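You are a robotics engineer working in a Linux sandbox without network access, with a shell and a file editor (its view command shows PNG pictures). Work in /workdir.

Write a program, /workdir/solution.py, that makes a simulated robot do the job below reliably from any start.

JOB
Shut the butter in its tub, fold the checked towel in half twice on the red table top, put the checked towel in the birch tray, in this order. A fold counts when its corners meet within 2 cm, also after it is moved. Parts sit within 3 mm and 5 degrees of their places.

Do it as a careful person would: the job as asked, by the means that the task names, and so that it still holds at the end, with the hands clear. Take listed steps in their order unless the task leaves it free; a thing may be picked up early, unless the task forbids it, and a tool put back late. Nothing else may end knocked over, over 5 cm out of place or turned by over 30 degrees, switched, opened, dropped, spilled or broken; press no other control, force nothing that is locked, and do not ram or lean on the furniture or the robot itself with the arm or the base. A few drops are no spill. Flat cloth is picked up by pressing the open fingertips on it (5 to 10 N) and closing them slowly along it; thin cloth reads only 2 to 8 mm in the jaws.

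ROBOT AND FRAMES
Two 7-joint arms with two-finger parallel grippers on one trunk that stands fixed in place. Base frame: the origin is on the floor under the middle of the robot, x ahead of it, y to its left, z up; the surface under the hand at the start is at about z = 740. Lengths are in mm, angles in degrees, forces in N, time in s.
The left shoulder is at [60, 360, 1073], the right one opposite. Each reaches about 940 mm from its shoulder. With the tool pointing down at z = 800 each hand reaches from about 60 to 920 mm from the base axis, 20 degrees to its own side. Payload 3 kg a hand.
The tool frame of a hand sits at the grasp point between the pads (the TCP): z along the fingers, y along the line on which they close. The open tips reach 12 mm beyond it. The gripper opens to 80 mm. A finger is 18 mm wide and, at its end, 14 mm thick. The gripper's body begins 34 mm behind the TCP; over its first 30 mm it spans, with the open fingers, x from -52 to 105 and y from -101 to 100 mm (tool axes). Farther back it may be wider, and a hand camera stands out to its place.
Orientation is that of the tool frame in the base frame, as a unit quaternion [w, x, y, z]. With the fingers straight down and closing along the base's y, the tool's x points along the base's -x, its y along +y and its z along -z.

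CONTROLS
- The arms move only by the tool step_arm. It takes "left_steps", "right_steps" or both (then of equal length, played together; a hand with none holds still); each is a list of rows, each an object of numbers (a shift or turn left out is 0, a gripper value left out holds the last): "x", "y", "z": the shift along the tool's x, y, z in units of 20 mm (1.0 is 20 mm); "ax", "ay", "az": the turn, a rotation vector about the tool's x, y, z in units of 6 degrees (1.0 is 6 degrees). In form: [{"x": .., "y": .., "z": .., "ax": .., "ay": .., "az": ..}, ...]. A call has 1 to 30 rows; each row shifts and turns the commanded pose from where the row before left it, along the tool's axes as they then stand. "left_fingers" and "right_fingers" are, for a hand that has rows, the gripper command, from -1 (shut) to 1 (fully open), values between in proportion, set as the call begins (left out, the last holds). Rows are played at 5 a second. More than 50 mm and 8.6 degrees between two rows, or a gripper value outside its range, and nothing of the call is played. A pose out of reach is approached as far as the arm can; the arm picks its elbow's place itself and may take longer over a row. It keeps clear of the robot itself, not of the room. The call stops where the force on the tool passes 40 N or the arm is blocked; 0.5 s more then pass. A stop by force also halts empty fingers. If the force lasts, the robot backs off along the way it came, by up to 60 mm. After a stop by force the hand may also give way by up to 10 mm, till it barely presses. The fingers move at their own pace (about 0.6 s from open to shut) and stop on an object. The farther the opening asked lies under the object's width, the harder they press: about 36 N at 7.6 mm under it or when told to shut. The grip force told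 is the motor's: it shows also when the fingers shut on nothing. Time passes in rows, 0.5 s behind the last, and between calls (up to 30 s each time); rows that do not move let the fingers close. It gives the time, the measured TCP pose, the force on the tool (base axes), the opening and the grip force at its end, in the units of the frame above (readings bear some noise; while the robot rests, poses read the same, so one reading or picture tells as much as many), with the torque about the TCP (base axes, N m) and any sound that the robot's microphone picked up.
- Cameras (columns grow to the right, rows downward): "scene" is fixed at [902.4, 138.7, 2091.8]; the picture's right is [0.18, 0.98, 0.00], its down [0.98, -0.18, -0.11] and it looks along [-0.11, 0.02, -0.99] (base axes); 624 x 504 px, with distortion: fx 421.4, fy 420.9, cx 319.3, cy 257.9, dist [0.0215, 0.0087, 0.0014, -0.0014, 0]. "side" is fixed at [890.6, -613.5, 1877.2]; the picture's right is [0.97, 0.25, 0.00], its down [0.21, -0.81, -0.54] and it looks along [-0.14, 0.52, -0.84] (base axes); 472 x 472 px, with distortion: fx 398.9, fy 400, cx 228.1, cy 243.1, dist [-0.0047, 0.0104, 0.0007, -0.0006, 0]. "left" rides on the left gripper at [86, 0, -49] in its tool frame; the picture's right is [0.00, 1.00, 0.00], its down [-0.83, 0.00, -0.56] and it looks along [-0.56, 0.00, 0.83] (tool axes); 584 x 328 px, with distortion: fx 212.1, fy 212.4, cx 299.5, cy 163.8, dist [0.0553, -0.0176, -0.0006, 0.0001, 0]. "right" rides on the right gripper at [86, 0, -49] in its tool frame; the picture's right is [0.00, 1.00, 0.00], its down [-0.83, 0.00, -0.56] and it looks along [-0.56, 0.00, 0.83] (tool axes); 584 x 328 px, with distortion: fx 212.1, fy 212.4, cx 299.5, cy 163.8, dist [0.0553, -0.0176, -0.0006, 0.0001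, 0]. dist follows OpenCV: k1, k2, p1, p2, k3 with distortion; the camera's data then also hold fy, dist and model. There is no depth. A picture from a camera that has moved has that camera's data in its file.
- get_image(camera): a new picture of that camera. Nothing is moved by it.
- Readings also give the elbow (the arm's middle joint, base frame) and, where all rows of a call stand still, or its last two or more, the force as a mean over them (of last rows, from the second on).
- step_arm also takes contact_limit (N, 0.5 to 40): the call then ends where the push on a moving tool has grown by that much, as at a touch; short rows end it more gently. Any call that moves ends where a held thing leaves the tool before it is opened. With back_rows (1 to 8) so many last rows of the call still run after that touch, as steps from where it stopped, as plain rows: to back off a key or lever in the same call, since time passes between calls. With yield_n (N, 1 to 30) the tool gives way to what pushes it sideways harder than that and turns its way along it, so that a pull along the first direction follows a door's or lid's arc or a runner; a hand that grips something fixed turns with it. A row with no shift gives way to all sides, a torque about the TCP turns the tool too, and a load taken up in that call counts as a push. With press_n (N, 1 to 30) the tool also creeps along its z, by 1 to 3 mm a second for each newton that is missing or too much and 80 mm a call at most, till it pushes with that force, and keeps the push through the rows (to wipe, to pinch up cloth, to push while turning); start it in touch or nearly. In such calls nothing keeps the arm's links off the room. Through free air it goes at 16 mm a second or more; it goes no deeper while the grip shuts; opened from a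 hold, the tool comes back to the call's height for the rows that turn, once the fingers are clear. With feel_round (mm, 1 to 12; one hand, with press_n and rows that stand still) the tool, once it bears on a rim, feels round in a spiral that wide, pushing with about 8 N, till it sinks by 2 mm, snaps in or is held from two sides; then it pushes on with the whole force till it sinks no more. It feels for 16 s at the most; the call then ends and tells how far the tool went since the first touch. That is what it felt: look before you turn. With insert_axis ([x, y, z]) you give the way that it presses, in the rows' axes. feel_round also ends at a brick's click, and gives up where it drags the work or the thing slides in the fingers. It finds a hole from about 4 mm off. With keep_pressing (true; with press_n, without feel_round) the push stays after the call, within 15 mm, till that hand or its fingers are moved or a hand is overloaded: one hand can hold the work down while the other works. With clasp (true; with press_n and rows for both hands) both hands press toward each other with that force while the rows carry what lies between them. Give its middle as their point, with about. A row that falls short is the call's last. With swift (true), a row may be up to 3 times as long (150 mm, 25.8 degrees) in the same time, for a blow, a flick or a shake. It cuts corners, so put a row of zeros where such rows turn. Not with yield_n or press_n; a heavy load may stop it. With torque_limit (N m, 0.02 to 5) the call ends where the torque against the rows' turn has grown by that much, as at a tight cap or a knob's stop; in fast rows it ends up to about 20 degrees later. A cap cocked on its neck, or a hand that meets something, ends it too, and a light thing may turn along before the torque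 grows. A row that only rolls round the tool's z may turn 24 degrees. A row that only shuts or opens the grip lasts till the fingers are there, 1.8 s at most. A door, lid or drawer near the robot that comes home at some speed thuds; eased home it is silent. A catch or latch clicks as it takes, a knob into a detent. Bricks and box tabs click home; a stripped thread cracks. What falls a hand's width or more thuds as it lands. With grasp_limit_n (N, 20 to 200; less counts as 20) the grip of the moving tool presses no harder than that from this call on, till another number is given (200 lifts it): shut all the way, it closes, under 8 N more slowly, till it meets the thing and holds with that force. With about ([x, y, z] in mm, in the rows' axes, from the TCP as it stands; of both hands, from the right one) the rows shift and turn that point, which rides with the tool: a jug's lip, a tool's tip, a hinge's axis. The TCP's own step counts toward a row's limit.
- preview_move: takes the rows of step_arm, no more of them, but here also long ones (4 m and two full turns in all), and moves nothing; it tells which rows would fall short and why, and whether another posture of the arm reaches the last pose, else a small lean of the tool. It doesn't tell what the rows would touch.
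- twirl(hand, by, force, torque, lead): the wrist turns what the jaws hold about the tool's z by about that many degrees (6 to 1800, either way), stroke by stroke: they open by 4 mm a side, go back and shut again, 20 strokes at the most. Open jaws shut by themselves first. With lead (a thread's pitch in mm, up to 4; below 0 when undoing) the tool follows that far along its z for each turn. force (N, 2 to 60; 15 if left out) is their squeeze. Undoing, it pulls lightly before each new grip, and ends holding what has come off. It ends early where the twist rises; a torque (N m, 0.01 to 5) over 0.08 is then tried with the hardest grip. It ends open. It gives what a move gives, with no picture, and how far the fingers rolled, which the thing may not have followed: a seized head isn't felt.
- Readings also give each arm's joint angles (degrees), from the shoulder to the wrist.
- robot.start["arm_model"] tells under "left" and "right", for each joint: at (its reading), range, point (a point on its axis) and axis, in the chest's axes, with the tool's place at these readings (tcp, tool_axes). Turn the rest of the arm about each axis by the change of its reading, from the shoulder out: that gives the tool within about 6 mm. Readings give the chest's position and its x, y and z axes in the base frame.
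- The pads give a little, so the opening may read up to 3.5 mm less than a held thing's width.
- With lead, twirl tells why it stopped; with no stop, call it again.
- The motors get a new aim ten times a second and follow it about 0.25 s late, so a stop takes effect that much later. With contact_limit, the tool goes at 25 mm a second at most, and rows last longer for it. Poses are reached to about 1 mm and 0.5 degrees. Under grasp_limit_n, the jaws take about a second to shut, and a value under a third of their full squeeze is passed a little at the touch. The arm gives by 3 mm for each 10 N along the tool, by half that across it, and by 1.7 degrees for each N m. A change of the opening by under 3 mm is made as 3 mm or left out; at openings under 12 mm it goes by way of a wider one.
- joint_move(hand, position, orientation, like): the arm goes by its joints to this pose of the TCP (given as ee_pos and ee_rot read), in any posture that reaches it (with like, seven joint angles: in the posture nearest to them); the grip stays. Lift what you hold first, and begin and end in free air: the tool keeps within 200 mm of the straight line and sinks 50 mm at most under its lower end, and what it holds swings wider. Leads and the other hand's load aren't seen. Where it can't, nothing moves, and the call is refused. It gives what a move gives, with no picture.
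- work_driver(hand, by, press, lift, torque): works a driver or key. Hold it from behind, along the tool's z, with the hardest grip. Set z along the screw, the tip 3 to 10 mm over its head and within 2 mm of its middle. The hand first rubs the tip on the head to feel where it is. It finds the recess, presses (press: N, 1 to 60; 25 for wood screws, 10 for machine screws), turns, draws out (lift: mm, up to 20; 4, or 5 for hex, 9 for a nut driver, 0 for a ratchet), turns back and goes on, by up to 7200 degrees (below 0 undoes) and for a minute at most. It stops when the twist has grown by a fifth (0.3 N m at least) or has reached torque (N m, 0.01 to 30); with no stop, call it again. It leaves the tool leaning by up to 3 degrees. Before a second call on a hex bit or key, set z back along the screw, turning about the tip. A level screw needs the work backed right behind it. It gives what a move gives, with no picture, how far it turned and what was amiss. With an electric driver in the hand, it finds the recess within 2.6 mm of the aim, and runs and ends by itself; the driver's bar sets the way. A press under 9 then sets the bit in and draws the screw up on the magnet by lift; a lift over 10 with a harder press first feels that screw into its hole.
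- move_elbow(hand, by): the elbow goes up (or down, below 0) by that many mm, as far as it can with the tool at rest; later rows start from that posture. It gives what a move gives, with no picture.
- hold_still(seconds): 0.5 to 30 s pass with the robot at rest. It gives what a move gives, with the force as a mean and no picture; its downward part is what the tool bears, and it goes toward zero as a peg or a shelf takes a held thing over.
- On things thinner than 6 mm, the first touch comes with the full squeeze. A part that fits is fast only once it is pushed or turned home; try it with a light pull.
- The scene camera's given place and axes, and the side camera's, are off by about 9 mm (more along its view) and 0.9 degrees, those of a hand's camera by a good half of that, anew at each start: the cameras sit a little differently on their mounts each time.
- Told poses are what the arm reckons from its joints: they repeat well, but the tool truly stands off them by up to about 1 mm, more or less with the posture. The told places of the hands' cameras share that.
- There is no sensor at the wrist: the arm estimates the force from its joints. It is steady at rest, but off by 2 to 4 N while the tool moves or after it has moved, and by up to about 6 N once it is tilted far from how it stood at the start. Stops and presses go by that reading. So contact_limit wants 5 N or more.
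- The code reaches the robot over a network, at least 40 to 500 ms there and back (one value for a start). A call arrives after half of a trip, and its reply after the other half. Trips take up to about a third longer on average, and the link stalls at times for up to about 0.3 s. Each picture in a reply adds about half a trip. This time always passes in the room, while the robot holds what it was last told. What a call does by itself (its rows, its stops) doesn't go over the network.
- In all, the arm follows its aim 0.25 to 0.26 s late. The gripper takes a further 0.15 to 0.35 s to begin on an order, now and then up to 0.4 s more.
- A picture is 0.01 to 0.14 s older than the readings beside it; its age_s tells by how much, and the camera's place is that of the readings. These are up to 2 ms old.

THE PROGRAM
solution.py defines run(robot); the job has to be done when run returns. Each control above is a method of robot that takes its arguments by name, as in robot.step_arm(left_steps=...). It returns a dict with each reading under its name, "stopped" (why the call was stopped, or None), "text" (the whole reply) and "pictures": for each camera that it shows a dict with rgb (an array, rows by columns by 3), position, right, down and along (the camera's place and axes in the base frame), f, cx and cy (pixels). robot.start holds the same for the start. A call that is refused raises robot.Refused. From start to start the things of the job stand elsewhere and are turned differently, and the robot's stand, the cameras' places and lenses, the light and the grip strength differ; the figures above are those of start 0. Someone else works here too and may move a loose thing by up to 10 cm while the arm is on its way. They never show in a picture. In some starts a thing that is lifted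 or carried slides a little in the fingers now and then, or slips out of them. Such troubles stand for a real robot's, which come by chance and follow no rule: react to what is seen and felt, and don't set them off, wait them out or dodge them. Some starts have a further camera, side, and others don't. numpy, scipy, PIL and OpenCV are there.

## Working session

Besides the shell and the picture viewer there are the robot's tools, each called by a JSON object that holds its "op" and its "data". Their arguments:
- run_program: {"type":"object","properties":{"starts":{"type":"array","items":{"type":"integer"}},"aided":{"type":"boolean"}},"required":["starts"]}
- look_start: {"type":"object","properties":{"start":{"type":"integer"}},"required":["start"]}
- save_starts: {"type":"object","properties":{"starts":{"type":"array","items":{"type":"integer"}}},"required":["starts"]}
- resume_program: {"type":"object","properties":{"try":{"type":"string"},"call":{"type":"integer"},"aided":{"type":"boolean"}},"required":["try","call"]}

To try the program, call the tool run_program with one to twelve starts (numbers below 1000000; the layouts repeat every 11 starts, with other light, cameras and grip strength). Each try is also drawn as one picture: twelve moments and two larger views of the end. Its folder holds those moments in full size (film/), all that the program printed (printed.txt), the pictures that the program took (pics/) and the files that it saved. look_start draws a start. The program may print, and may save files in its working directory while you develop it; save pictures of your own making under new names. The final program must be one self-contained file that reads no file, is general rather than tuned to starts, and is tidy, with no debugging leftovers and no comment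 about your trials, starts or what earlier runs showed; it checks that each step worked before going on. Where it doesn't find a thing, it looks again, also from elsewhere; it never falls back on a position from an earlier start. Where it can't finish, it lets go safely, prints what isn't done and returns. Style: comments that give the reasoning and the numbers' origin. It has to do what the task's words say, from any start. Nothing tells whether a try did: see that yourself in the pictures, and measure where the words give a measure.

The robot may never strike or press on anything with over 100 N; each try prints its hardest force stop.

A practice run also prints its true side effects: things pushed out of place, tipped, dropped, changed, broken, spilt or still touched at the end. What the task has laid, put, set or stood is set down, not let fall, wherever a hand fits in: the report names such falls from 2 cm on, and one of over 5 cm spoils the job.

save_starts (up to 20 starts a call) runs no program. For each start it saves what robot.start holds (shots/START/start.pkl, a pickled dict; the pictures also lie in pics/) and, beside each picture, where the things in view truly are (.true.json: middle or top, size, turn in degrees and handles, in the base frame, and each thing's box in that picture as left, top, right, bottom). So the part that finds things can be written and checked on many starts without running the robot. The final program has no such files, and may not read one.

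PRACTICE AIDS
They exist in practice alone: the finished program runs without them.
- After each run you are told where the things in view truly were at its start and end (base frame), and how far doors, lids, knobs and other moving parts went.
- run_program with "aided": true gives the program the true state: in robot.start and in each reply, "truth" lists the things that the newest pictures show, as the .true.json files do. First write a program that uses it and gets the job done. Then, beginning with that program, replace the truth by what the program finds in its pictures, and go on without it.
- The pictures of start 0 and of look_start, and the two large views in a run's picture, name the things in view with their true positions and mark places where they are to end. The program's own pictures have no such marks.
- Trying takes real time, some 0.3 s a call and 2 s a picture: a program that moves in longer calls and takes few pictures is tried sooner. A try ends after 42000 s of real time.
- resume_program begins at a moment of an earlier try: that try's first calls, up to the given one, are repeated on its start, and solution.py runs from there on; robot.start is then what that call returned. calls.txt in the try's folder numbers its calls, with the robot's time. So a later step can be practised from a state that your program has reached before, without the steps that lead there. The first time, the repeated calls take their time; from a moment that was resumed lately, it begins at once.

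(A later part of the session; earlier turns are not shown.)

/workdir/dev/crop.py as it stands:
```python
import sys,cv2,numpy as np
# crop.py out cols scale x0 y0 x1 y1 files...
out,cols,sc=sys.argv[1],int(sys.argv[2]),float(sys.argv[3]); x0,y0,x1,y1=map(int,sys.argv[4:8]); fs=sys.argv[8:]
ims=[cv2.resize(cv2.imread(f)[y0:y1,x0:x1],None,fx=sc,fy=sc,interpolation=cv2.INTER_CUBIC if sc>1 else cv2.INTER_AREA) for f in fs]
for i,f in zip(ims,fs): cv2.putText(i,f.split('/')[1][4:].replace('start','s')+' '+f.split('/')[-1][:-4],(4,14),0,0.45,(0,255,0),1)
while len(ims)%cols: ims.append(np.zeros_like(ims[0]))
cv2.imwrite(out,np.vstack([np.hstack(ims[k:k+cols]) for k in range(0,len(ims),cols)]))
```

```bash
cd /workdir; for d in runs/010*; do echo $d; grep -E "VARI|TOWEL (folded|end|slid)|STOP|depth|rect|Error" $d/log.txt | cut -c1-150; done
```

```text
runs/010_start10
VARIANT {'h': 12, 'E': -8, 'corr': 8, 'end': 'crease', 'A': 10}
depth 18.5
TOWEL folded [[750, -229, 743], [756, -224, 741], [764, 225, 741], [763, 225, 743]] top 753.0 open 0.52 d01,d32 8 2 d03,d12 454 449 {}
TOWEL slid [[946, 45, 743], [944, 49, 741], [497, 98, 737], [496, 96, 739]] top 752.0 open 0.51 d01,d32 4 3 d03,d12 452 449 {}
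TOWEL slid [[941, 64, 743], [938, 68, 741], [494, 91, 731], [492, 90, 734]] top 752.0 open 0.5 d01,d32 5 3 d03,d12 449 444 {}
TOWEL slid [[939, 69, 743], [936, 73, 741], [492, 88, 730], [490, 87, 734]] top 752.0 open 0.51 d01,d32 5 4 d03,d12 449 444 {}
depth 24.5
TOWEL folded [[804, 67, 742], [802, 72, 741], [795, 65, 746], [796, 65, 744]] top 760.0 open 0.27 d01,d32 5 2 d03,d12 8 11 {}
rect [685.75  -3.5 ] -1.5107472707070733 227.57910712541255
rect [685.75  -3.5 ] -1.5107472707070733 227.57910712541255
TOWEL slid [[715, 70, 742], [713, 75, 741], [707, 68, 746], [708, 67, 744]] top 760.0 open 0.27 d01,d32 5 2 d03,d12 7 10 {}
rect [599.5  -3. ] -0.25240268228915086 227.00220263248548
rect [599.5  -3. ] -0.25240268228915086 227.00220263248548
TOWEL end [[844, -333, 748], [832, -329, 746], [870, -364, 746], [850, -354, 748]] top 783.0 open 0.26 d01,d32 12 22 d03,d12 21 51 {}
rect [ 740.5 -422. ] 0.5354589855645338 214.00934559032697
runs/010_start15
VARIANT {'h': 12, 'E': -8, 'corr': 12, 'end': 'open', 'A': 22}
depth 17.5
TOWEL folded [[747, -230, 743], [755, -228, 741], [753, 223, 741], [744, 224, 743]] top 758.0 open 0.52 d01,d32 8 9 d03,d12 454 451 {}
TOWEL slid [[943, 43, 743], [943, 50, 741], [495, 102, 735], [493, 92, 735]] top 756.0 open 0.51 d01,d32 7 10 d03,d12 452 451 {}
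TOWEL slid [[939, 66, 743], [938, 73, 741], [492, 92, 731], [490, 82, 733]] top 756.0 open 0.51 d01,d32 7 10 d03,d12 449 446 {}
TOWEL slid [[938, 69, 743], [937, 75, 741], [491, 90, 730], [489, 80, 732]] top 756.0 open 0.51 d01,d32 6 10 d03,d12 449 446 {}
depth 24.5
TOWEL folded [[805, 71, 743], [804, 78, 741], [789, 76, 745], [791, 69, 744]] top 772.0 open 0.26 d01,d32 7 7 d03,d12 14 15 {}
rect [687.75   2.25] -1.643798591806998 226.59324791352455
TOWEL slid [[569, -106, 743], [570, -113, 741], [584, -109, 745], [582, -103, 744]] top 772.0 open 0.26 d01,d32 7 6 d03,d12 13 15 {}
rect [680.5 -30.5] 1.7662704860090481 227.1079038695043
TOWEL slid [[487, -104, 733], [488, -111, 732], [500, -108, 744], [498, -101, 743]] top 772.0 open 0.26 d01,d32 7 7 d03,d12 15 17 {}
rect [599.75 -31.  ] 0.5081532349784978 225.50886900519012
rect [599.75 -31.  ] 0.5081532349784978 225.50886900519012
TOWEL end [[625, -486, 747], [598, -473, 746], [647, -488, 755], [644, -482, 755]] top 779.0 open 0.26 d01,d32 29 6 d03,d12 21 52 {}
rect [ 703.5 -395. ] 12.633361935275012 237.7561776274173
runs/010_start16
VARIANT {'h': 12, 'E': -8, 'corr': 12, 'end': 'crease', 'A': 0}
depth 19.5
TOWEL folded [[747, -229, 743], [759, -224, 741], [761, 226, 741], [755, 226, 743]] top 757.0 open 0.51 d01,d32 13 6 d03,d12 455 450 {}
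TOWEL slid [[945, 42, 743], [943, 54, 741], [496, 102, 738], [496, 95, 739]] top 756.0 open 0.51 d01,d32 12 7 d03,d12 452 449 {}
TOWEL slid [[943, 59, 743], [941, 70, 741], [494, 93, 732], [493, 87, 735]] top 756.0 open 0.51 d01,d32 11 6 d03,d12 450 447 {}
TOWEL slid [[941, 64, 743], [938, 75, 741], [493, 90, 731], [492, 84, 735]] top 756.0 open 0.51 d01,d32 11 7 d03,d12 449 445 {}
depth 22.5
TOWEL folded [[805, 72, 743], [802, 82, 741], [791, 78, 745], [792, 73, 744]] top 770.0 open 0.27 d01,d32 10 5 d03,d12 13 12 {}
rect [687.75   4.  ] -0.5059098497041453 226.50882984996412
rect [687.75   4.  ] -0.5059098497041453 226.50882984996412
TOWEL slid [[714, 74, 743], [712, 84, 741], [701, 80, 745], [702, 74, 744]] top 770.0 open 0.27 d01,d32 10 6 d03,d12 12 12 {}
rect [598.25   4.75] 0.12704143152350186 225.50055432304373
rect [598.25   4.75] 0.12704143152350186 225.50055432304373
TOWEL end [[810, -344, 746], [778, -344, 746], [788, -311, 746], [801, -327, 747]] top 791.0 open 0.26 d01,d32 32 20 d03,d12 19 34 {}
rect [ 684.25 -403.25] 5.510305747148709 213.48653353314816
runs/010_start4
VARIANT {'h': 10, 'E': 0, 'corr': 10, 'end': 'crease', 'A': 22}
depth 19.5
TOWEL folded [[751, -228, 743], [761, -223, 741], [767, 227, 741], [762, 226, 743]] top 757.0 open 0.52 d01,d32 11 5 d03,d12 454 450 {}
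TOWEL slid [[945, 41, 743], [943, 51, 741], [497, 106, 739], [498, 101, 741]] top 756.0 open 0.51 d01,d32 10 5 d03,d12 451 449 {}
TOWEL slid [[941, 63, 743], [938, 73, 741], [494, 94, 730], [493, 89, 737]] top 756.0 open 0.51 d01,d32 10 8 d03,d12 448 444 {}
TOWEL slid [[939, 66, 743], [936, 75, 741], [492, 89, 730], [491, 84, 737]] top 756.0 open 0.51 d01,d32 9 8 d03,d12 448 444 {}
depth 24.5
TOWEL folded [[812, 66, 743], [809, 75, 741], [797, 71, 746], [797, 67, 744]] top 770.0 open 0.27 d01,d32 9 4 d03,d12 15 13 {}
rect [693.5   0. ] -1.7740808588178991 226.10838109190027
rect [693.5   0. ] -1.7740808588178991 226.10838109190027
TOWEL slid [[713, 70, 743], [710, 79, 741], [698, 74, 746], [698, 70, 744]] top 769.0 open 0.26 d01,d32 9 4 d03,d12 15 13 {}
rect [597.25   1.  ] -0.25408161389123773 225.50221728399922
rect [597.25   1.  ] -0.25408161389123773 225.50221728399922
TOWEL end [[809, -322, 747], [802, -324, 746], [765, -293, 748], [762, -298, 746]] top 785.0 open 0.24 d01,d32 7 6 d03,d12 52 48 {}
rect [ 705.75 -389.  ] 16.713335669890785 194.72608967470177
runs/010_start5
VARIANT {'h': 12, 'E': -8, 'corr': 8, 'end': 'open', 'A': 10}
depth 19.0
TOWEL folded [[748, -229, 743], [757, -225, 741], [762, 226, 741], [758, 225, 743]] top 755.0 open 0.52 d01,d32 10 4 d03,d12 454 451 {}
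TOWEL slid [[947, 35, 743], [945, 42, 741], [499, 103, 740], [499, 98, 742]] top 755.0 open 0.51 d01,d32 7 5 d03,d12 452 450 {}
TOWEL slid [[941, 65, 743], [939, 72, 741], [494, 92, 731], [492, 88, 737]] top 754.0 open 0.51 d01,d32 7 7 d03,d12 449 445 {}
TOWEL slid [[938, 68, 743], [936, 75, 741], [492, 89, 730], [490, 85, 736]] top 754.0 open 0.51 d01,d32 7 7 d03,d12 448 444 {}
depth 25.0
TOWEL folded [[801, 69, 743], [800, 76, 741], [793, 73, 745], [794, 69, 744]] top 768.0 open 0.26 d01,d32 7 4 d03,d12 7 8 {}
rect [ 6.8475e+02 -2.5000e-01] -1.3910148866063332 226.56676720119393
TOWEL slid [[569, -107, 743], [571, -113, 741], [577, -109, 745], [576, -106, 744]] top 769.0 open 0.26 d01,d32 6 3 d03,d12 7 8 {}
rect [681.75 -30.75] 1.643798591806998 226.59324791352455
TOWEL slid [[487, -105, 731], [489, -112, 730], [492, -108, 743], [491, -104, 743]] top 765.0 open 0.26 d01,d32 7 4 d03,d12 12 13 {}
rect [601.25 -31.25] 0.38976119531805775 220.5051019817909
TOWEL slid [[483, -103, 722], [485, -109, 721], [485, -106, 736], [486, -103, 732]] top 765.0 open 0.25 d01,d32 6 5 d03,d12 10 15 {}
rect [594.25 -29.5 ] -0.5244318485277547 218.50915312636218
TOWEL end [[589, -461, 746], [581, -416, 746], [599, -471, 747], [595, -465, 750]] top 773.0 open 0.26 d01,d32 45 7 d03,d12 8 57 {}
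rect [ 690.5  -388.75] 4.987233841604948 212.80566251864633
runs/010_start9
VARIANT {'h': 10, 'E': 0, 'corr': 10, 'end': 'open', 'A': 22}
depth 18.0
TOWEL folded [[749, -230, 743], [757, -224, 741], [765, 225, 741], [763, 226, 742]] top 754.0 open 0.52 d01,d32 10 2 d03,d12 456 449 {}
TOWEL slid [[946, 42, 743], [943, 47, 741], [496, 97, 736], [495, 94, 738]] top 753.0 open 0.51 d01,d32 6 3 d03,d12 454 449 {}
TOWEL slid [[940, 67, 743], [937, 72, 741], [492, 88, 730], [490, 86, 734]] top 753.0 open 0.51 d01,d32 6 4 d03,d12 450 445 {}
TOWEL slid [[940, 68, 743], [937, 73, 741], [492, 88, 730], [490, 86, 734]] top 753.0 open 0.51 d01,d32 6 4 d03,d12 450 445 {}
depth 23.5
TOWEL folded [[798, 80, 742], [797, 84, 741], [792, 78, 745], [793, 75, 744]] top 760.0 open 0.27 d01,d32 4 3 d03,d12 7 8 {}
rect [683.75   5.  ] 0.2529598553708588 226.5022074947615
TOWEL slid [[564, -103, 742], [565, -107, 741], [571, -100, 745], [569, -98, 744]] top 760.0 open 0.27 d01,d32 4 3 d03,d12 7 10 {}
rect [681.   -30.75] -1.6329900022729364 228.09263469038189
TOWEL slid [[564, -103, 742], [565, -107, 741], [571, -100, 745], [569, -98, 744]] top 760.0 open 0.27 d01,d32 4 3 d03,d12 7 10 {}
rect [681.   -30.75] -1.6329900022729364 228.09263469038189
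TOWEL slid [[564, -103, 742], [565, -107, 741], [571, -100, 745], [569, -98, 744]] top 760.0 open 0.27 d01,d32 4 3 d03,d12 7 10 {}
rect [681.   -30.75] -1.6329900022729364 228.09263469038189
TOWEL end [[564, -103, 742], [565, -107, 741], [571, -100, 745], [569, -98, 744]] top 760.0 open 0.27 d01,d32 4 3 d03,d12 7 10 {}
rect [681.   -30.75] -1.6329900022729364 228.09263469038189
```

```bash
cd /workdir; F=""; for s in 10 16 5; do P=runs/010_start$s/pics; F="$F $(ls $P/*_right.png | sort | tail -n 3)"; done; python3 dev/crop.py dev/m.png 3 1.0 60 0 520 328 $F; grep -A30 "TOWEL gripped" runs/010_start10/log.txt | tail -22 | grep TOWEL | cut -c1-140;  grep TOWEL runs/010_start5/log.txt | tail -7 | cut -c1-140; grep -B1 -A14 "rect .681" runs/010_start9/log.txt | head -12 | cut -c1-150
```

```text
TOWEL slid [[715, 70, 742], [713, 75, 741], [707, 68, 746], [708, 67, 744]] top 760.0 open 0.27 d01,d32 5 2 d03,d12 7 10 {}
TOWEL gripped [[714, 71, 743], [712, 75, 741], [700, 64, 746], [706, 63, 744]] top 769.0 open 0.27 d01,d32 4 6 d03,d12 11 17 {}
TOWEL lifted [[680, 73, 782], [672, 80, 786], [703, 50, 793], [677, 52, 781]] top 1013.0 open 0.05 d01,d32 11 28 d03,d12 21 43 {}
TOWEL over [[863, -333, 787], [840, -332, 789], [901, -359, 799], [867, -357, 786]] top 1016.0 open 0.07 d01,d32 23 36 d03,d12 24 67 {}
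TOWEL touch [[845, -335, 746], [832, -330, 746], [866, -368, 746], [852, -356, 746]] top 963.0 open 0.08 d01,d32 13 18 d03,d12 22 50 {}
TOWEL laid [[844, -333, 748], [831, -329, 746], [874, -367, 746], [850, -354, 748]] top 788.0 open 0.23 d01,d32 13 27 d03,d12 21 57 {}
TOWEL opened [[844, -333, 748], [832, -329, 746], [870, -364, 746], [850, -354, 748]] top 783.0 open 0.26 d01,d32 12 22 d03,d12 21 51 {}
TOWEL end [[844, -333, 748], [832, -329, 746], [870, -364, 746], [850, -354, 748]] top 783.0 open 0.26 d01,d32 12 22 d03,d12 21 51 {}
TOWEL gripped [[478, -97, 734], [484, -100, 721], [483, -103, 748], [481, -100, 748]] top 765.0 open 0.25 d01,d32 14 3 d03,d12 14 27 {}
TOWEL lifted [[649, -97, 986], [614, -61, 984], [661, -101, 994], [661, -96, 988]] top 1017.0 open 0.07 d01,d32 50 7 d03,d12 12 62 {}
TOWEL over [[765, -477, 981], [738, -441, 981], [777, -483, 993], [777, -478, 985]] top 1019.0 open 0.08 d01,d32 45 9 d03,d12 12 58 {}
TOWEL touch [[733, -477, 929], [704, -437, 928], [742, -482, 941], [741, -477, 933]] top 969.0 open 0.11 d01,d32 49 9 d03,d12 8 60 {}
TOWEL laid [[596, -465, 765], [584, -406, 759], [610, -476, 776], [610, -468, 774]] top 804.0 open 0.24 d01,d32 60 8 d03,d12 16 76 {}
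TOWEL opened [[589, -460, 746], [581, -417, 746], [600, -471, 748], [596, -465, 752]] top 775.0 open 0.26 d01,d32 43 8 d03,d12 10 57 {}
TOWEL end [[589, -461, 746], [581, -416, 746], [599, -471, 747], [595, -465, 750]] top 773.0 open 0.26 d01,d32 45 7 d03,d12 8 57 {}
t=92.6 dt=3.0 right at [679.9 -31.4 826.7] err [ 19.9  -1.4 -23.3] 89.6 F [0.1, 1.1, -2.6] w 80.0 g 0.1 
rect [681.   -30.75] -1.6329900022729364 228.09263469038189
t=93.5 dt=3.2 right at [679.9 -31.2 826.6] err [-1.1 -0.4 64.6] 178.0 F [-0.6, 1.2, -1.9] w 80.0 g 0.0 
t=94.9 dt=4.9 grip right 80 -> 80.0 g 0.1 at [679.8, -31.4, 810.9] F [1.3, 1.7, 1.2] None
t=95.8 dt=2.5 right at [679.9 -31.5 811.1] err [82.9 -0.8  0.2] 179.6 F [1.4, 1.9, 1.0] w 80.0 g 0.0 
t=97.1 dt=5.0 right at [596.6 -31.4 829.6] err [-0.4 -0.6 -0.4] 0.2 F [0.2, 0.1, -0.7] w 80.0 g 0.0 
TOWEL slid [[564, -103, 742], [565, -107, 741], [571, -100, 745], [569, -98, 744]] top 760.0 open 0.27 d01,d32 4 3 d03,d12 7 10 {}
rect [681.   -30.75] -1.6329900022729364 228.09263469038189
t=98.2 dt=3.6 right at [602.2 -30.9 830. ] err [-78.8  -0.1  68. ] 168.4 F [-1.6, 1.2, -0.9] w 80.0 g 0.0 
t=99.7 dt=3.4 grip right 80 -> 80.0 g 0.0 at [602.2, -30.5, 815.2] F [-0.4, 1.2, -0.5] None
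t=100.5 dt=2.0 right at [602.2 -30.5 815.1] err [ 5.2  0.2 -0.1] 170.0 F [-0.1, 1.2, -0.5] w 80.0 g 0.1 
t=101.4 dt=2.1 right at [596.2 -31.2 829.7] err [-0.8 -0.4 -0.3] 0.0 F [-1.0, 1.1, -1.7] w 80.0 g 0.1 
```

View /workdir/dev/m.png

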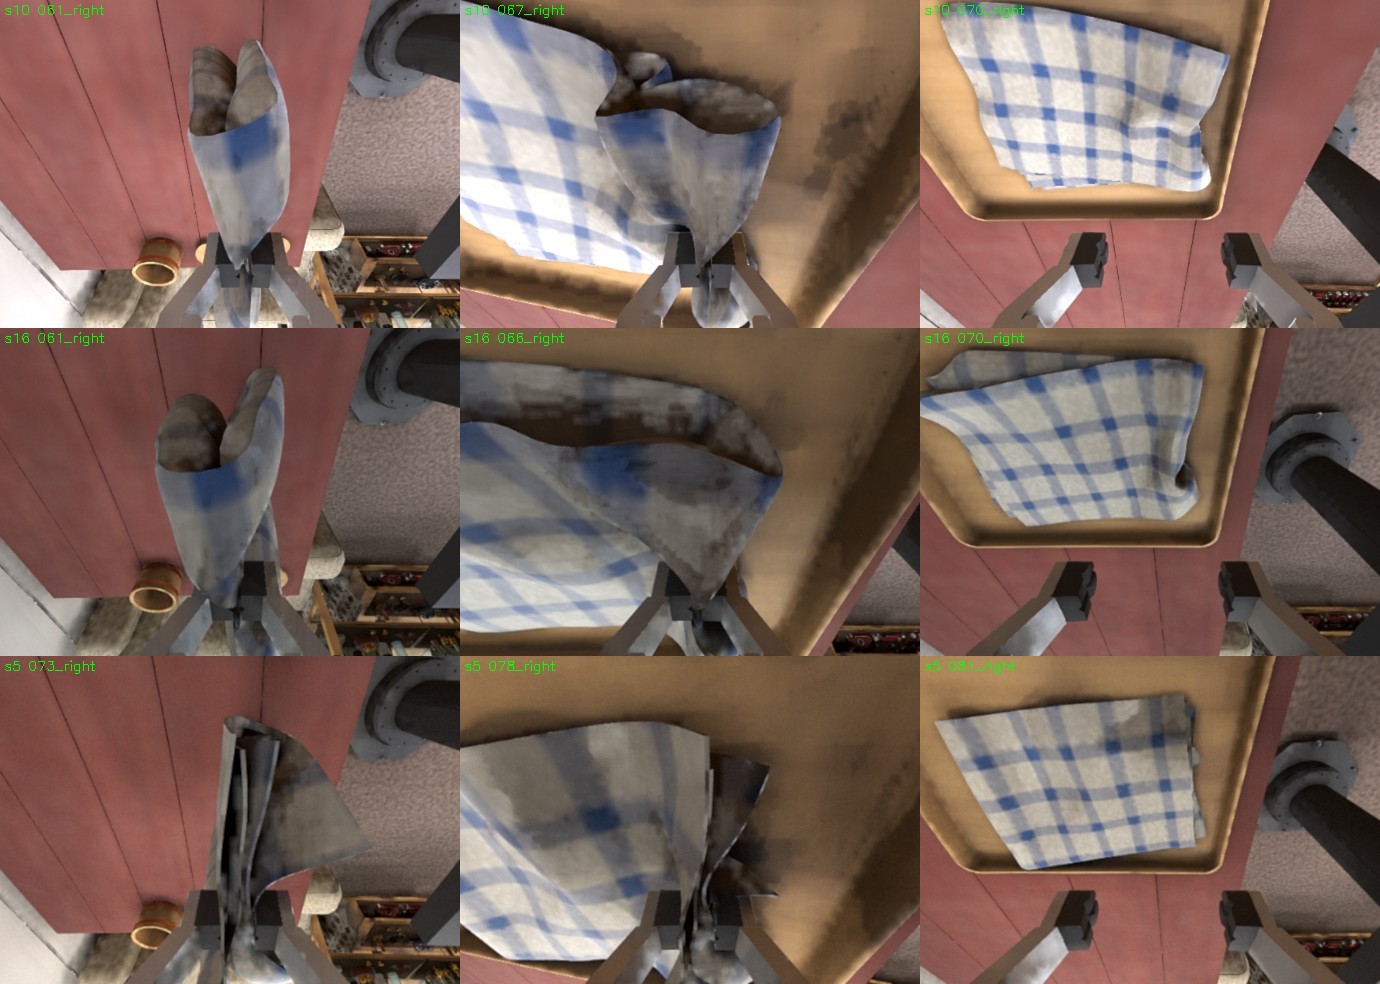

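```bash
cd /workdir; ls; ls dev runs; cat dev/lib0.py; cat dev/e9.py
```

```text
dev
pics
runs
shots
solution.py
start0
dev:
crop.py
e1.py
e2.py
e3.py
e4.py
e5.py
e6.py
e7.py
e8.py
e9.py
lib0.py
m.png
mont.py
sc0.png
sc12.png
sc16.png
sc4.png
sc8.png

runs:
002_start1
003_start10
004_start10
004_start12
004_start4
004_start5
005_start10
005_start15
005_start16
005_start4
005_start5
005_start9
006_start10
006_start4
006_start5
006_start9
007_start9
008_start9
009_start9
010_start10
010_start15
010_start16
010_start4
010_start5
010_start9
import time, pickle, builtins
_lf=open('log.txt','w')
def print(*a): builtins.print(*a,file=_lf,flush=True)
import numpy as np, cv2
from scipy.spatial.transform import Rotation as Rot

def down(yaw=0., lean=0., roll=0.):
    base = np.diag([-1., 1., -1.])
    return Rot.from_euler('z', yaw, degrees=True).as_matrix() @ Rot.from_euler('y', -lean, degrees=True).as_matrix() @ Rot.from_euler('x', roll, degrees=True).as_matrix() @ base

class Rig:
    def __init__(s, robot):
        s.robot = robot; s.last = robot.start; s.n = 0; s.log=[]
    def pose(s, h):
        q = s.last[h + '_ee_rot']
        return np.array(s.last[h + '_ee_pos'], float), Rot.from_quat([q[1], q[2], q[3], q[0]]).as_matrix()
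    def call(s, name, **kw):
        t=time.time()
        r = getattr(s.robot, name)(**kw)
        s.dt=time.time()-t
        if 'left_ee_pos' in r: s.last = r
        return r
    def rows(s, h, poses):
        p, R = s.pose(h); out = []
        for q, S in poses:
            d = R.T @ (q - p) / 20; w = np.degrees(Rot.from_matrix(R.T @ S).as_rotvec()) / 6
            out.append(dict(zip(('x', 'y', 'z', 'ax', 'ay', 'az'), map(float, [*d, *w]))))
            p, R = q, S
        return out
    def go(s, step=40., turn=8., fingers=None, hold=0, **kw):
        ways = {h: kw.pop(h) for h in ('left', 'right') if h in kw}
        ways = {h: (w if isinstance(w, list) else [w]) for h, w in ways.items()}
        cur = {h: s.pose(h) for h in ways}; paths = {h: [] for h in ways}
        for k in range(len(next(iter(ways.values())))):
            n = 1; tg={}
            for h in ways:
                w = ways[h][k]
                q, S = w if isinstance(w, tuple) else (w, cur[h][1])
                tg[h] = (np.array(q, float), S)
                n = max(n, int(np.ceil(np.linalg.norm(tg[h][0] - cur[h][0]) / step)), int(np.ceil(np.degrees(Rot.from_matrix(cur[h][1].T @ S).magnitude()) / turn)))
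            for h in ways:
                (p, R), (q, S) = cur[h], tg[h]; w = Rot.from_matrix(R.T @ S).as_rotvec()
                paths[h] += [(p + (q - p) * i / n, R @ Rot.from_rotvec(w * i / n).as_matrix()) for i in range(1, n + 1)]
                cur[h] = tg[h]
        for h in ways: paths[h] += [paths[h][-1]]*hold
        rows = {h: s.rows(h, paths[h]) for h in ways}
        N = len(next(iter(rows.values())))
        for i in range(0, N, 30):
            a = {h + '_steps': rows[h][i:i + 30] for h in ways}
            if fingers is not None: a.update({h + '_fingers': fingers / 40 - 1 for h in ways})
            r = s.call('step_arm', **a, **kw)
            if r['stopped']: print('STOP', r['stopped']); break
        for h in ways:
            p,R=s.pose(h)
            print(f"t={r['time_s']:.1f} dt={s.dt:.1f} {h} at {p} err {np.round(p-cur[h][0],1)} {np.degrees(Rot.from_matrix(R.T@cur[h][1]).magnitude()):.1f} F {r[h+'_ft_force']} w {r[h+'_grip_width']} g {r[h+'_gripper_force']} ")
        return r
    def grip(s, hands, w, n=3, **kw):
        a={}
        for h in hands: a[h+'_steps']=[{}]*n; a[h+'_fingers']=w/40-1
        r=s.call('step_arm', **a, **kw)
        for h in hands: print(f"t={r['time_s']:.1f} dt={s.dt:.1f} grip {h} {w} -> {r[h+'_grip_width']} g {r[h+'_gripper_force']} at {r[h+'_ee_pos']} F {r[h+'_ft_force']} {r['stopped']}")
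        return r
    def snap(s, cam, tag=''):
        r = s.call('get_image', camera=cam)
        d={k:v for k,v in r.items()}
        d['reading']={k:v for k,v in s.last.items() if k not in('pictures','truth','arm_model')}
        pickle.dump(d, open(f'snap{s.n:03d}_{cam}{tag}.pkl', 'wb')); s.n += 1
        return r
def thing(r, name, key='centre'):
    for t in r.get('truth') or []:
        if t['name']==name and key in t: return t
def tw(g, tag=''):
    t=thing(g.last,'checked towel')
    if t: c=np.array(t['own_corners']).astype(int); D=lambda i,j:int(np.linalg.norm(c[i]-c[j])); print('TOWEL',tag,c.tolist(),'top',t['top_z'],'open',t['lies_open'],'d01,d32',D(0,1),D(3,2),'d03,d12',D(0,3),D(1,2), {k:v for k,v in t.items() if k not in('own_corners','top_z','lies_open','name','corners','box','centre')})
    return t
def pinch(g,hands,w,press=7,**kw):
    g.grip(hands,w,n=6,press_n=press)
    g.grip(hands,0,n=8,press_n=press,**kw)

def startno(robot):
    return {902.4: 0, 939.1: 1, 844.3: 2, 735.4: 3, 843.7: 4, 752.0: 5, 705.1: 6, 736.9: 7, 569.7: 8, 864.7: 9, 858.7: 10, 886.4: 11, 643.2: 12, 444.6: 13, 650.9: 14, 714.0: 15, 863.7: 16, 799.6: 17, 801.4: 18, 613.8: 19}.get(round(float(robot.start['pictures']['scene']['position'][0]),1))
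Z=np.array([0,0,1.]);X=np.array([1.,0,0]);Y=np.array([0,1.,0]);B=['left','right']
def ori(a,s): return down(0,a)@Rot.from_euler('z',90*s,degrees=True).as_matrix()
def tip(p,R): return (np.array(p,float)-12*R[:,2],R)
def jl(g): print('J',g.last['left_joint angles'],g.last['right_joint angles'],g.last['left_elbow'])
def rz(a): return Rot.from_euler('z',a,degrees=True).as_matrix()
def slide(g,h,p0,yaw0,p1,yaw1,w=80,press=4,z=762):
    p0=np.array([*p0[:2],0.]);p1=np.array([*p1[:2],0.])
    g.go(**{h:[(p0+Z*850,down(yaw0)),p0+Z*z]},fingers=w)
    g.grip([h],w,n=4,press_n=press)
    zz=g.pose(h)[0][2]
    g.go(**{h:(p1+Z*zz,down(yaw1))},step=15,turn=6,press_n=press)
    tw(g,'slid')
    g.go(**{h:p1+Z*880})
    return tw(g,'up')
def ori2(a,s,roll): return down(0,a,-roll*s)@rz(90*s)
EDGE=515.;TZ=740.
def unit(v): return v/np.linalg.norm(v)
def ang(v): return np.degrees(np.arctan2(v[1],v[0]))
def perp(v): return np.array([-v[1],v[0]])
def P3(p,z): return np.array([p[0],p[1],z])
def oc(g): return np.array(thing(g.last,'checked towel')['own_corners'])[:,:2]
def push(g,h,p0,y0,p1,y1,press=8):
    g.go(**{h:[(P3(p0,840),down(y0)),P3(p0,762)]},fingers=80)
    g.grip([h],80,n=4,press_n=press)
    zz=g.pose(h)[0][2]
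    g.go(**{h:(P3(p1,zz),down(y1))},step=18,turn=7,press_n=press)
    g.go(**{h:P3(p1,830)})
    tw(g,'slid')
def fold(g,L,ym,yy,roll,far0,far_t,zt,ends,V):
    A=70
    def both(pts,ym,phi=0.):
        o={}
        for h,s in (('left',1),('right',-1)):
            o[h]=[]
            for x,z,a,f in pts:
                Rz=rz(phi*f); yc=ym[0]+(ym[1]-ym[0])*f
                o[h].append(tip(np.array([x,yc,z])+Rz@np.array([0,s*yy,0]),Rz@ori2(a,s,roll)))
        return o
    wide=max(yy,170)
    g.go(left=tip([465,ym+wide,820],ori2(A,1,roll)),right=tip([465,ym-wide,820],ori2(A,-1,roll)),fingers=76)
    Y=(ym,ym); xg=EDGE-8
    g.go(**both([(460,790,A,0),(460,zt,A,0)],Y))
    g.go(**both([(xg,zt,A,0)],Y),step=20)
    g.grip(B,0,n=3);tw(g,'gripped')
    depth=L-(far0-xg); S=L-depth; print('depth',depth)
    xc=far_t-L/2; H=L/2-depth
    hz=0.62*H; a=100.
    ex=np.sqrt(hz**2+2*a*hz)-a*np.arccosh(1+hz/a)
    xd=far_t-S+ex
    g.go(**both([(xg-15,zt+18,A-5,0),(xd,TZ+hz,45,0),((xd+xc)/2,TZ+0.9*H,20,0),(xc,TZ+H,0,0)],Y),step=25);tw(g,'apex')
    fl,fr=ends(g); mid=(fl+fr)/2; phi=ang(fl-fr)-90; print('far',fl,fr,phi)
    Y=(ym,mid[1]-np.radians(phi)*depth); far=mid[0]; hl=zt-TZ+V['h']; E=V['E']
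    x1=far+5-depth-hl
    g.go(**both([(xc+(x1-xc)*.5,TZ+(H+hl)/2,E,.8),(min(x1,far-depth-V['corr']-6),TZ+hl+3,E,1),(far-depth-V['corr'],TZ+hl,E,1)],Y,phi),step=18)
    tw(g,'laid')
    g.grip(B,70,n=3)
    g.go(**both([(far-depth+5,TZ+45,E,1),(far-depth-10,TZ+130,0,1)],Y,phi),step=25)
    tw(g,'folded')
def run(robot):
    g=Rig(robot)
    V={10:dict(h=12,E=-8,corr=8,end='crease',A=10),5:dict(h=12,E=-8,corr=8,end='open',A=10),
       4:dict(h=10,E=0,corr=10,end='crease',A=22),9:dict(h=10,E=0,corr=10,end='open',A=22),
       15:dict(h=12,E=-8,corr=12,end='open',A=22),16:dict(h=12,E=-8,corr=12,end='crease',A=0)}[startno(robot)]
    print('VARIANT',V)
    tray=thing(robot.start,'birch tray','top')
    c=oc(g); OV=32
    n=unit(c[3]-c[0]); u=-perp(n); m=(c[0]+c[3])/2; m1=np.array([EDGE-OV,m[1]])
    L,R=m+u*50+n*150,m+u*50-n*150
    g.go(left=[(P3(L,850),ori(0,1)),P3(L,762)], right=[(P3(R,850),ori(0,-1)),P3(R,762)],fingers=10)
    g.grip(B,10,n=4,press_n=8); z=g.pose('left')[0][2]
    L,R=m1+[50,150],m1+[50,-150]
    g.go(left=P3(L,z), right=P3(R,z),step=18,press_n=8)
    g.go(left=P3(L,800), right=P3(R,800)); tw(g,'drawn')
    c=oc(g)
    fold(g,315,(c[0,1]+c[3,1])/2,197,0,c[1:3,0].mean(),750,742,lambda g:(oc(g)[2],oc(g)[1]),V)
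    g.snap('left')
    g.go(left=([560,300,930],down(-90)))
    for k in range(3):
        c=oc(g); a=c[:2].mean(0); b=c[2:].mean(0); u=unit(a-b); p0=(a+b)/2-perp(u)*78
        p1=np.array([EDGE-OV+227.5,0])
        if abs(ang(u))<2 and abs(p0[0]-p1[0])<4: break
        push(g,'right',p0,90+ang(u),p1,90)
    g.snap('right')
    g.go(right=([520,-170,900],down(90)),left=([520,170,900],down(-90)))
    c=oc(g); b=c[2:].mean(0)
    def ends(g):
        c=oc(g); return c[:2].mean(0), c[:2].mean(0)-158*perp(unit(c[:2].mean(0)-np.array([560,b[1]])))
    fold(g,455,b[1]-78,55,12,c[:2,0].mean(),785,743,ends,V)
    g.snap('right')
    g.go(left=([560,300,930],down(-90)))
    def rect(g):
        q=np.array(thing(g.last,'checked towel')['corners'])[:,:2]; ce=q.mean(0)
        u=q[1]-q[0]-q[2]+q[3]; e1=(q[1]-q[0]+q[2]-q[3])/2; e2=(q[2]-q[1]+q[3]-q[0])/2
        u=e1 if np.linalg.norm(e1)>np.linalg.norm(e2) else e2
        l=np.linalg.norm(u); u=unit(u)*np.sign(u[0]); print('rect',ce,ang(u),l); return ce,u,l
    ce,u,l=rect(g)
    if V['end']=='open':
        push(g,'right',ce,90+ang(u),[680,-30],-90)
        g.go(right=([660,-30,850],down(0)))
    for k in range(2):
        ce,u,l=rect(g); p1=np.array([EDGE-OV+l/2,ce[1]])
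        if abs(ang(u))<3 and abs(ce[0]-p1[0])<4: break
        push(g,'right',ce,90+ang(u),p1,90)
    ce,u,l=rect(g)
    ym=ce[1];A=70
    def one(pts): return dict(right=[tip([x,ym,z],ori(a,-1)) for x,z,a in pts])
    g.go(**one([(460,800,A),(460,745,A)]),fingers=76)
    g.go(**one([(507,745,A)]),step=20)
    g.grip(['right'],0,n=3);tw(g,'gripped')
    S=ce[0]+l/2-507
    g.go(**one([(510,775,45),(540,830,10),(620,TZ+S-50,0),(660,TZ+S+45,0)]),step=20);tw(g,'lifted')
    g.snap('right')
    tc=np.array(tray['top'][:2]); ta=tray['yaw']+90; tu=np.array([np.cos(np.radians(ta)),np.sin(np.radians(ta))])
    def one(pts): return dict(right=[tip(P3(tc+tu*x,745+z),rz(ta)@ori(a,-1)) for x,z,a in pts])
    xe=l/2-S; x0=min(l/2-20,850-tc[0])
    g.go(**one([(x0,S+40,8)]),step=30);tw(g,'over')
    g.go(**one([(x0,S+4,8),(x0-35,S-12,8)]),step=12);tw(g,'touch')
    g.go(**one([(xe+35,60,V['A']),(xe+14,22,V['A']),(xe+6,17,V['A'])]),step=18);tw(g,'laid')
    g.snap('right')
    g.grip(['right'],56,n=3);tw(g,'opened')
    g.go(**one([(xe-10,50,V['A']),(xe+10,140,0)]),step=20);tw(g,'end');rect(g);print(tc,ta)
    g.snap('right');g.snap('scene')
```

```bash
cd /workdir; ls runs/010_start10 runs/010_start10/pics runs/010_start10/film; cat runs/010_start10/calls.txt | tail -50; tail -40 runs/010_start10/log.txt | cut -c1-260
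```

```text
runs/010_start10:
calls.txt
film
film.png
log.txt
pics
printed.txt
snap000_left.pkl
snap001_right.pkl
snap002_right.pkl
snap003_right.pkl
snap004_right.pkl
snap005_right.pkl
snap006_scene.pkl
solution.py

runs/010_start10/film:
00_0s.png
01_13s.png
02_20s.png
03_33s.png
04_44s.png
05_50s.png
06_64s.png
07_71s.png
08_81s.png
09_96s.png
10_101s.png
11_106s.png

runs/010_start10/pics:
000_left.json
000_left.png
000_right.json
000_right.png
000_scene.json
000_scene.png
000_side.json
000_side.png
017_left.json
017_left.png
034_right.json
034_right.png
048_right.json
048_right.png
061_right.json
061_right.png
067_right.json
067_right.png
070_right.json
070_right.png
071_scene.json
071_scene.png
6 13.4 s step_arm
7 14.6 s step_arm
8 16.6 s step_arm
9 19.6 s step_arm
10 22.6 s step_arm
11 25.8 s step_arm
12 27.8 s step_arm
13 27.8 s get_image
14 29.4 s step_arm
15 33.0 s step_arm
16 34.3 s step_arm
17 37.7 s step_arm
18 38.7 s step_arm
19 39.9 s step_arm
20 41.2 s step_arm
21 42.0 s step_arm
22 43.0 s step_arm
23 44.2 s step_arm
24 45.6 s step_arm
25 46.5 s step_arm
26 47.4 s step_arm
27 47.5 s get_image
28 50.3 s step_arm
29 54.0 s step_arm
30 55.7 s step_arm
31 57.8 s step_arm
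32 59.7 s step_arm
33 63.8 s step_arm
34 67.8 s step_arm
35 70.7 s step_arm
36 73.2 s step_arm
37 73.3 s get_image
38 75.7 s step_arm
39 77.3 s step_arm
40 78.7 s step_arm
41 80.2 s step_arm
42 81.2 s step_arm
43 84.0 s step_arm
44 85.2 s step_arm
45 87.1 s step_arm
46 91.9 s step_arm
47 92.0 s get_image
48 95.8 s step_arm
49 97.9 s step_arm
50 101.3 s step_arm
51 101.4 s get_image
52 104.0 s step_arm
53 106.0 s step_arm
54 106.1 s get_image
55 106.2 s get_image
t=63.8 dt=54.7 left at [557.5  67.5 952.7] err [ 0.   0.5 -2. ] 0.6 F [0.6, -1.2, -1.3] w 2.7 g 41.1 
t=63.8 dt=54.7 right at [557.8 -48.2 953.7] err [ 0.3 -0.2 -1. ] 0.2 F [-1.0, 3.1, -0.1] w 3.2 g 40.6 
TOWEL apex [[795, 68, 743], [792, 72, 741], [557, 86, 958], [558, 86, 959]] top 967.0 open 0.28 d01,d32 5 1 d03,d12 321 320 {}
far [793.5  70. ] [781.6915756  -87.55811979] -4.286103247399865
t=67.8 dt=87.9 left at [761.4  49.4 769.6] err [ 0.4 -0.9  3. ] 0.1 F [0.3, -0.6, 4.9] w 2.8 g 41.0 
t=67.8 dt=87.9 right at [751.8 -66.  766.2] err [-0.6 -1.6 -0.4] 0.2 F [-0.6, 2.4, 0.4] w 3.2 g 40.7 
TOWEL laid [[803, 67, 743], [800, 72, 741], [763, 68, 775], [764, 68, 776]] top 780.0 open 0.27 d01,d32 6 1 d03,d12 51 50 {}
t=70.7 dt=46.3 grip left 70 -> 69.7 g 0.1 at [761.3, 49.5, 770.1] F [1.3, 1.8, -0.9] None
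t=70.7 dt=46.3 grip right 70 -> 70.0 g 0.0 at [751.5, -66.6, 765.5] F [-0.1, -0.6, 0.5] None
t=73.2 dt=21.3 left at [758.7  51.8 878.9] err [ 1.3  1.4 -2.8] 0.5 F [0.6, 1.2, -0.8] w 69.7 g 0.0 
t=73.2 dt=21.3 right at [749.1 -63.9 881.9] err [0.3 0.4 0.2] 0.2 F [0.9, 0.7, 0.9] w 70.0 g 0.1 
TOWEL folded [[804, 67, 742], [802, 72, 741], [795, 65, 746], [796, 65, 744]] top 760.0 open 0.27 d01,d32 5 2 d03,d12 8 11 {}
t=75.7 dt=6.0 left at [559.  301.2 928.9] err [-1.   1.2 -1.1] 0.4 F [1.4, 1.2, -1.2] w 69.7 g 0.2 
rect [685.75  -3.5 ] -1.5107472707070733 227.57910712541255
rect [685.75  -3.5 ] -1.5107472707070733 227.57910712541255
t=77.3 dt=6.3 right at [685.6  -3.1 763.1] err [-0.1  0.4  1.1] 0.1 F [-0.2, -1.0, 1.1] w 79.9 g 0.0 
t=78.7 dt=17.4 grip right 80 -> 79.9 g 0.3 at [686.1, -3.5, 755.6] F [0.1, -1.1, 5.9] None
t=80.2 dt=27.0 right at [598.9  -3.2 755.4] err [ 2.1  0.3 -0.2] 0.4 F [2.7, -0.3, 8.3] w 79.9 g 0.0 
t=81.2 dt=13.3 right at [594.   -4.8 825.4] err [-2.8 -1.3 -4.6] 0.3 F [0.4, 0.5, -1.8] w 79.9 g 0.0 
TOWEL slid [[715, 70, 742], [713, 75, 741], [707, 68, 746], [708, 67, 744]] top 760.0 open 0.27 d01,d32 5 2 d03,d12 7 10 {}
rect [599.5  -3. ] -0.25240268228915086 227.00220263248548
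rect [599.5  -3. ] -0.25240268228915086 227.00220263248548
t=84.0 dt=8.7 right at [449.1  -3.4 749.7] err [ 0.4 -0.4  0.6] 0.4 F [-1.0, 1.5, -2.2] w 76.0 g 0.1 
t=85.2 dt=2.8 right at [495.6  -3.  749. ] err [-0.1  0.  -0.1] 0.1 F [-2.0, 0.9, -2.5] w 76.0 g 0.0 
t=87.1 dt=19.9 grip right 0 -> 5.3 g 41.0 at [496.0, -3.0, 749.4] F [-1.7, 1.3, -1.5] None
TOWEL gripped [[714, 71, 743], [712, 75, 741], [700, 64, 746], [706, 63, 744]] top 769.0 open 0.27 d01,d32 4 6 d03,d12 11 17 {}
t=91.9 dt=103.9 right at [ 660.3   -2.8 1001.2] err [ 0.3  0.2 -1.8] 0.5 F [-0.9, 0.3, -0.4] w 4.8 g 41.0 
TOWEL lifted [[680, 73, 782], [672, 80, 786], [703, 50, 793], [677, 52, 781]] top 1013.0 open 0.05 d01,d32 11 28 d03,d12 21 43 {}
t=95.8 dt=72.7 right at [ 849.1 -413.3 1004.7] err [ 0.8 -0.1  1.8] 0.3 F [-0.3, 1.0, -0.5] w 4.8 g 41.0 
TOWEL over [[863, -333, 787], [840, -332, 789], [901, -359, 799], [867, -357, 786]] top 1016.0 open 0.07 d01,d32 23 36 d03,d12 24 67 {}
t=97.9 dt=29.2 right at [ 813.4 -415.3  951.3] err [ 0.1 -0.8  0.4] 0.2 F [0.9, 1.5, -0.6] w 4.8 g 41.3 
TOWEL touch [[845, -335, 746], [832, -330, 746], [866, -368, 746], [852, -356, 746]] top 963.0 open 0.08 d01,d32 13 18 d03,d12 22 50 {}
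t=101.3 dt=61.7 right at [ 681.3 -418.2  775.7] err [0.8 0.9 1.9] 0.3 F [1.5, -0.1, 3.7] w 5.0 g 41.0 
TOWEL laid [[844, -333, 748], [831, -329, 746], [874, -367, 746], [850, -354, 748]] top 788.0 open 0.23 d01,d32 13 27 d03,d12 21 57 {}
t=104.0 dt=40.4 grip right 56 -> 55.7 g 0.1 at [681.2, -418.0, 776.0] F [0.0, -0.5, 0.0] None
TOWEL opened [[844, -333, 748], [832, -329, 746], [870, -364, 746], [850, -354, 748]] top 783.0 open 0.26 d01,d32 12 22 d03,d12 21 51 {}
t=106.0 dt=11.7 right at [ 687.  -420.3  894.5] err [ 0.4 -1.4 -2.5] 0.5 F [0.6, 0.3, -2.3] w 55.7 g 0.0 
TOWEL end [[844, -333, 748], [832, -329, 746], [870, -364, 746], [850, -354, 748]] top 783.0 open 0.26 d01,d32 12 22 d03,d12 21 51 {}
rect [ 740.5 -422. ] 0.5354589855645338 214.00934559032697
[ 769. -416.] 2.0
```

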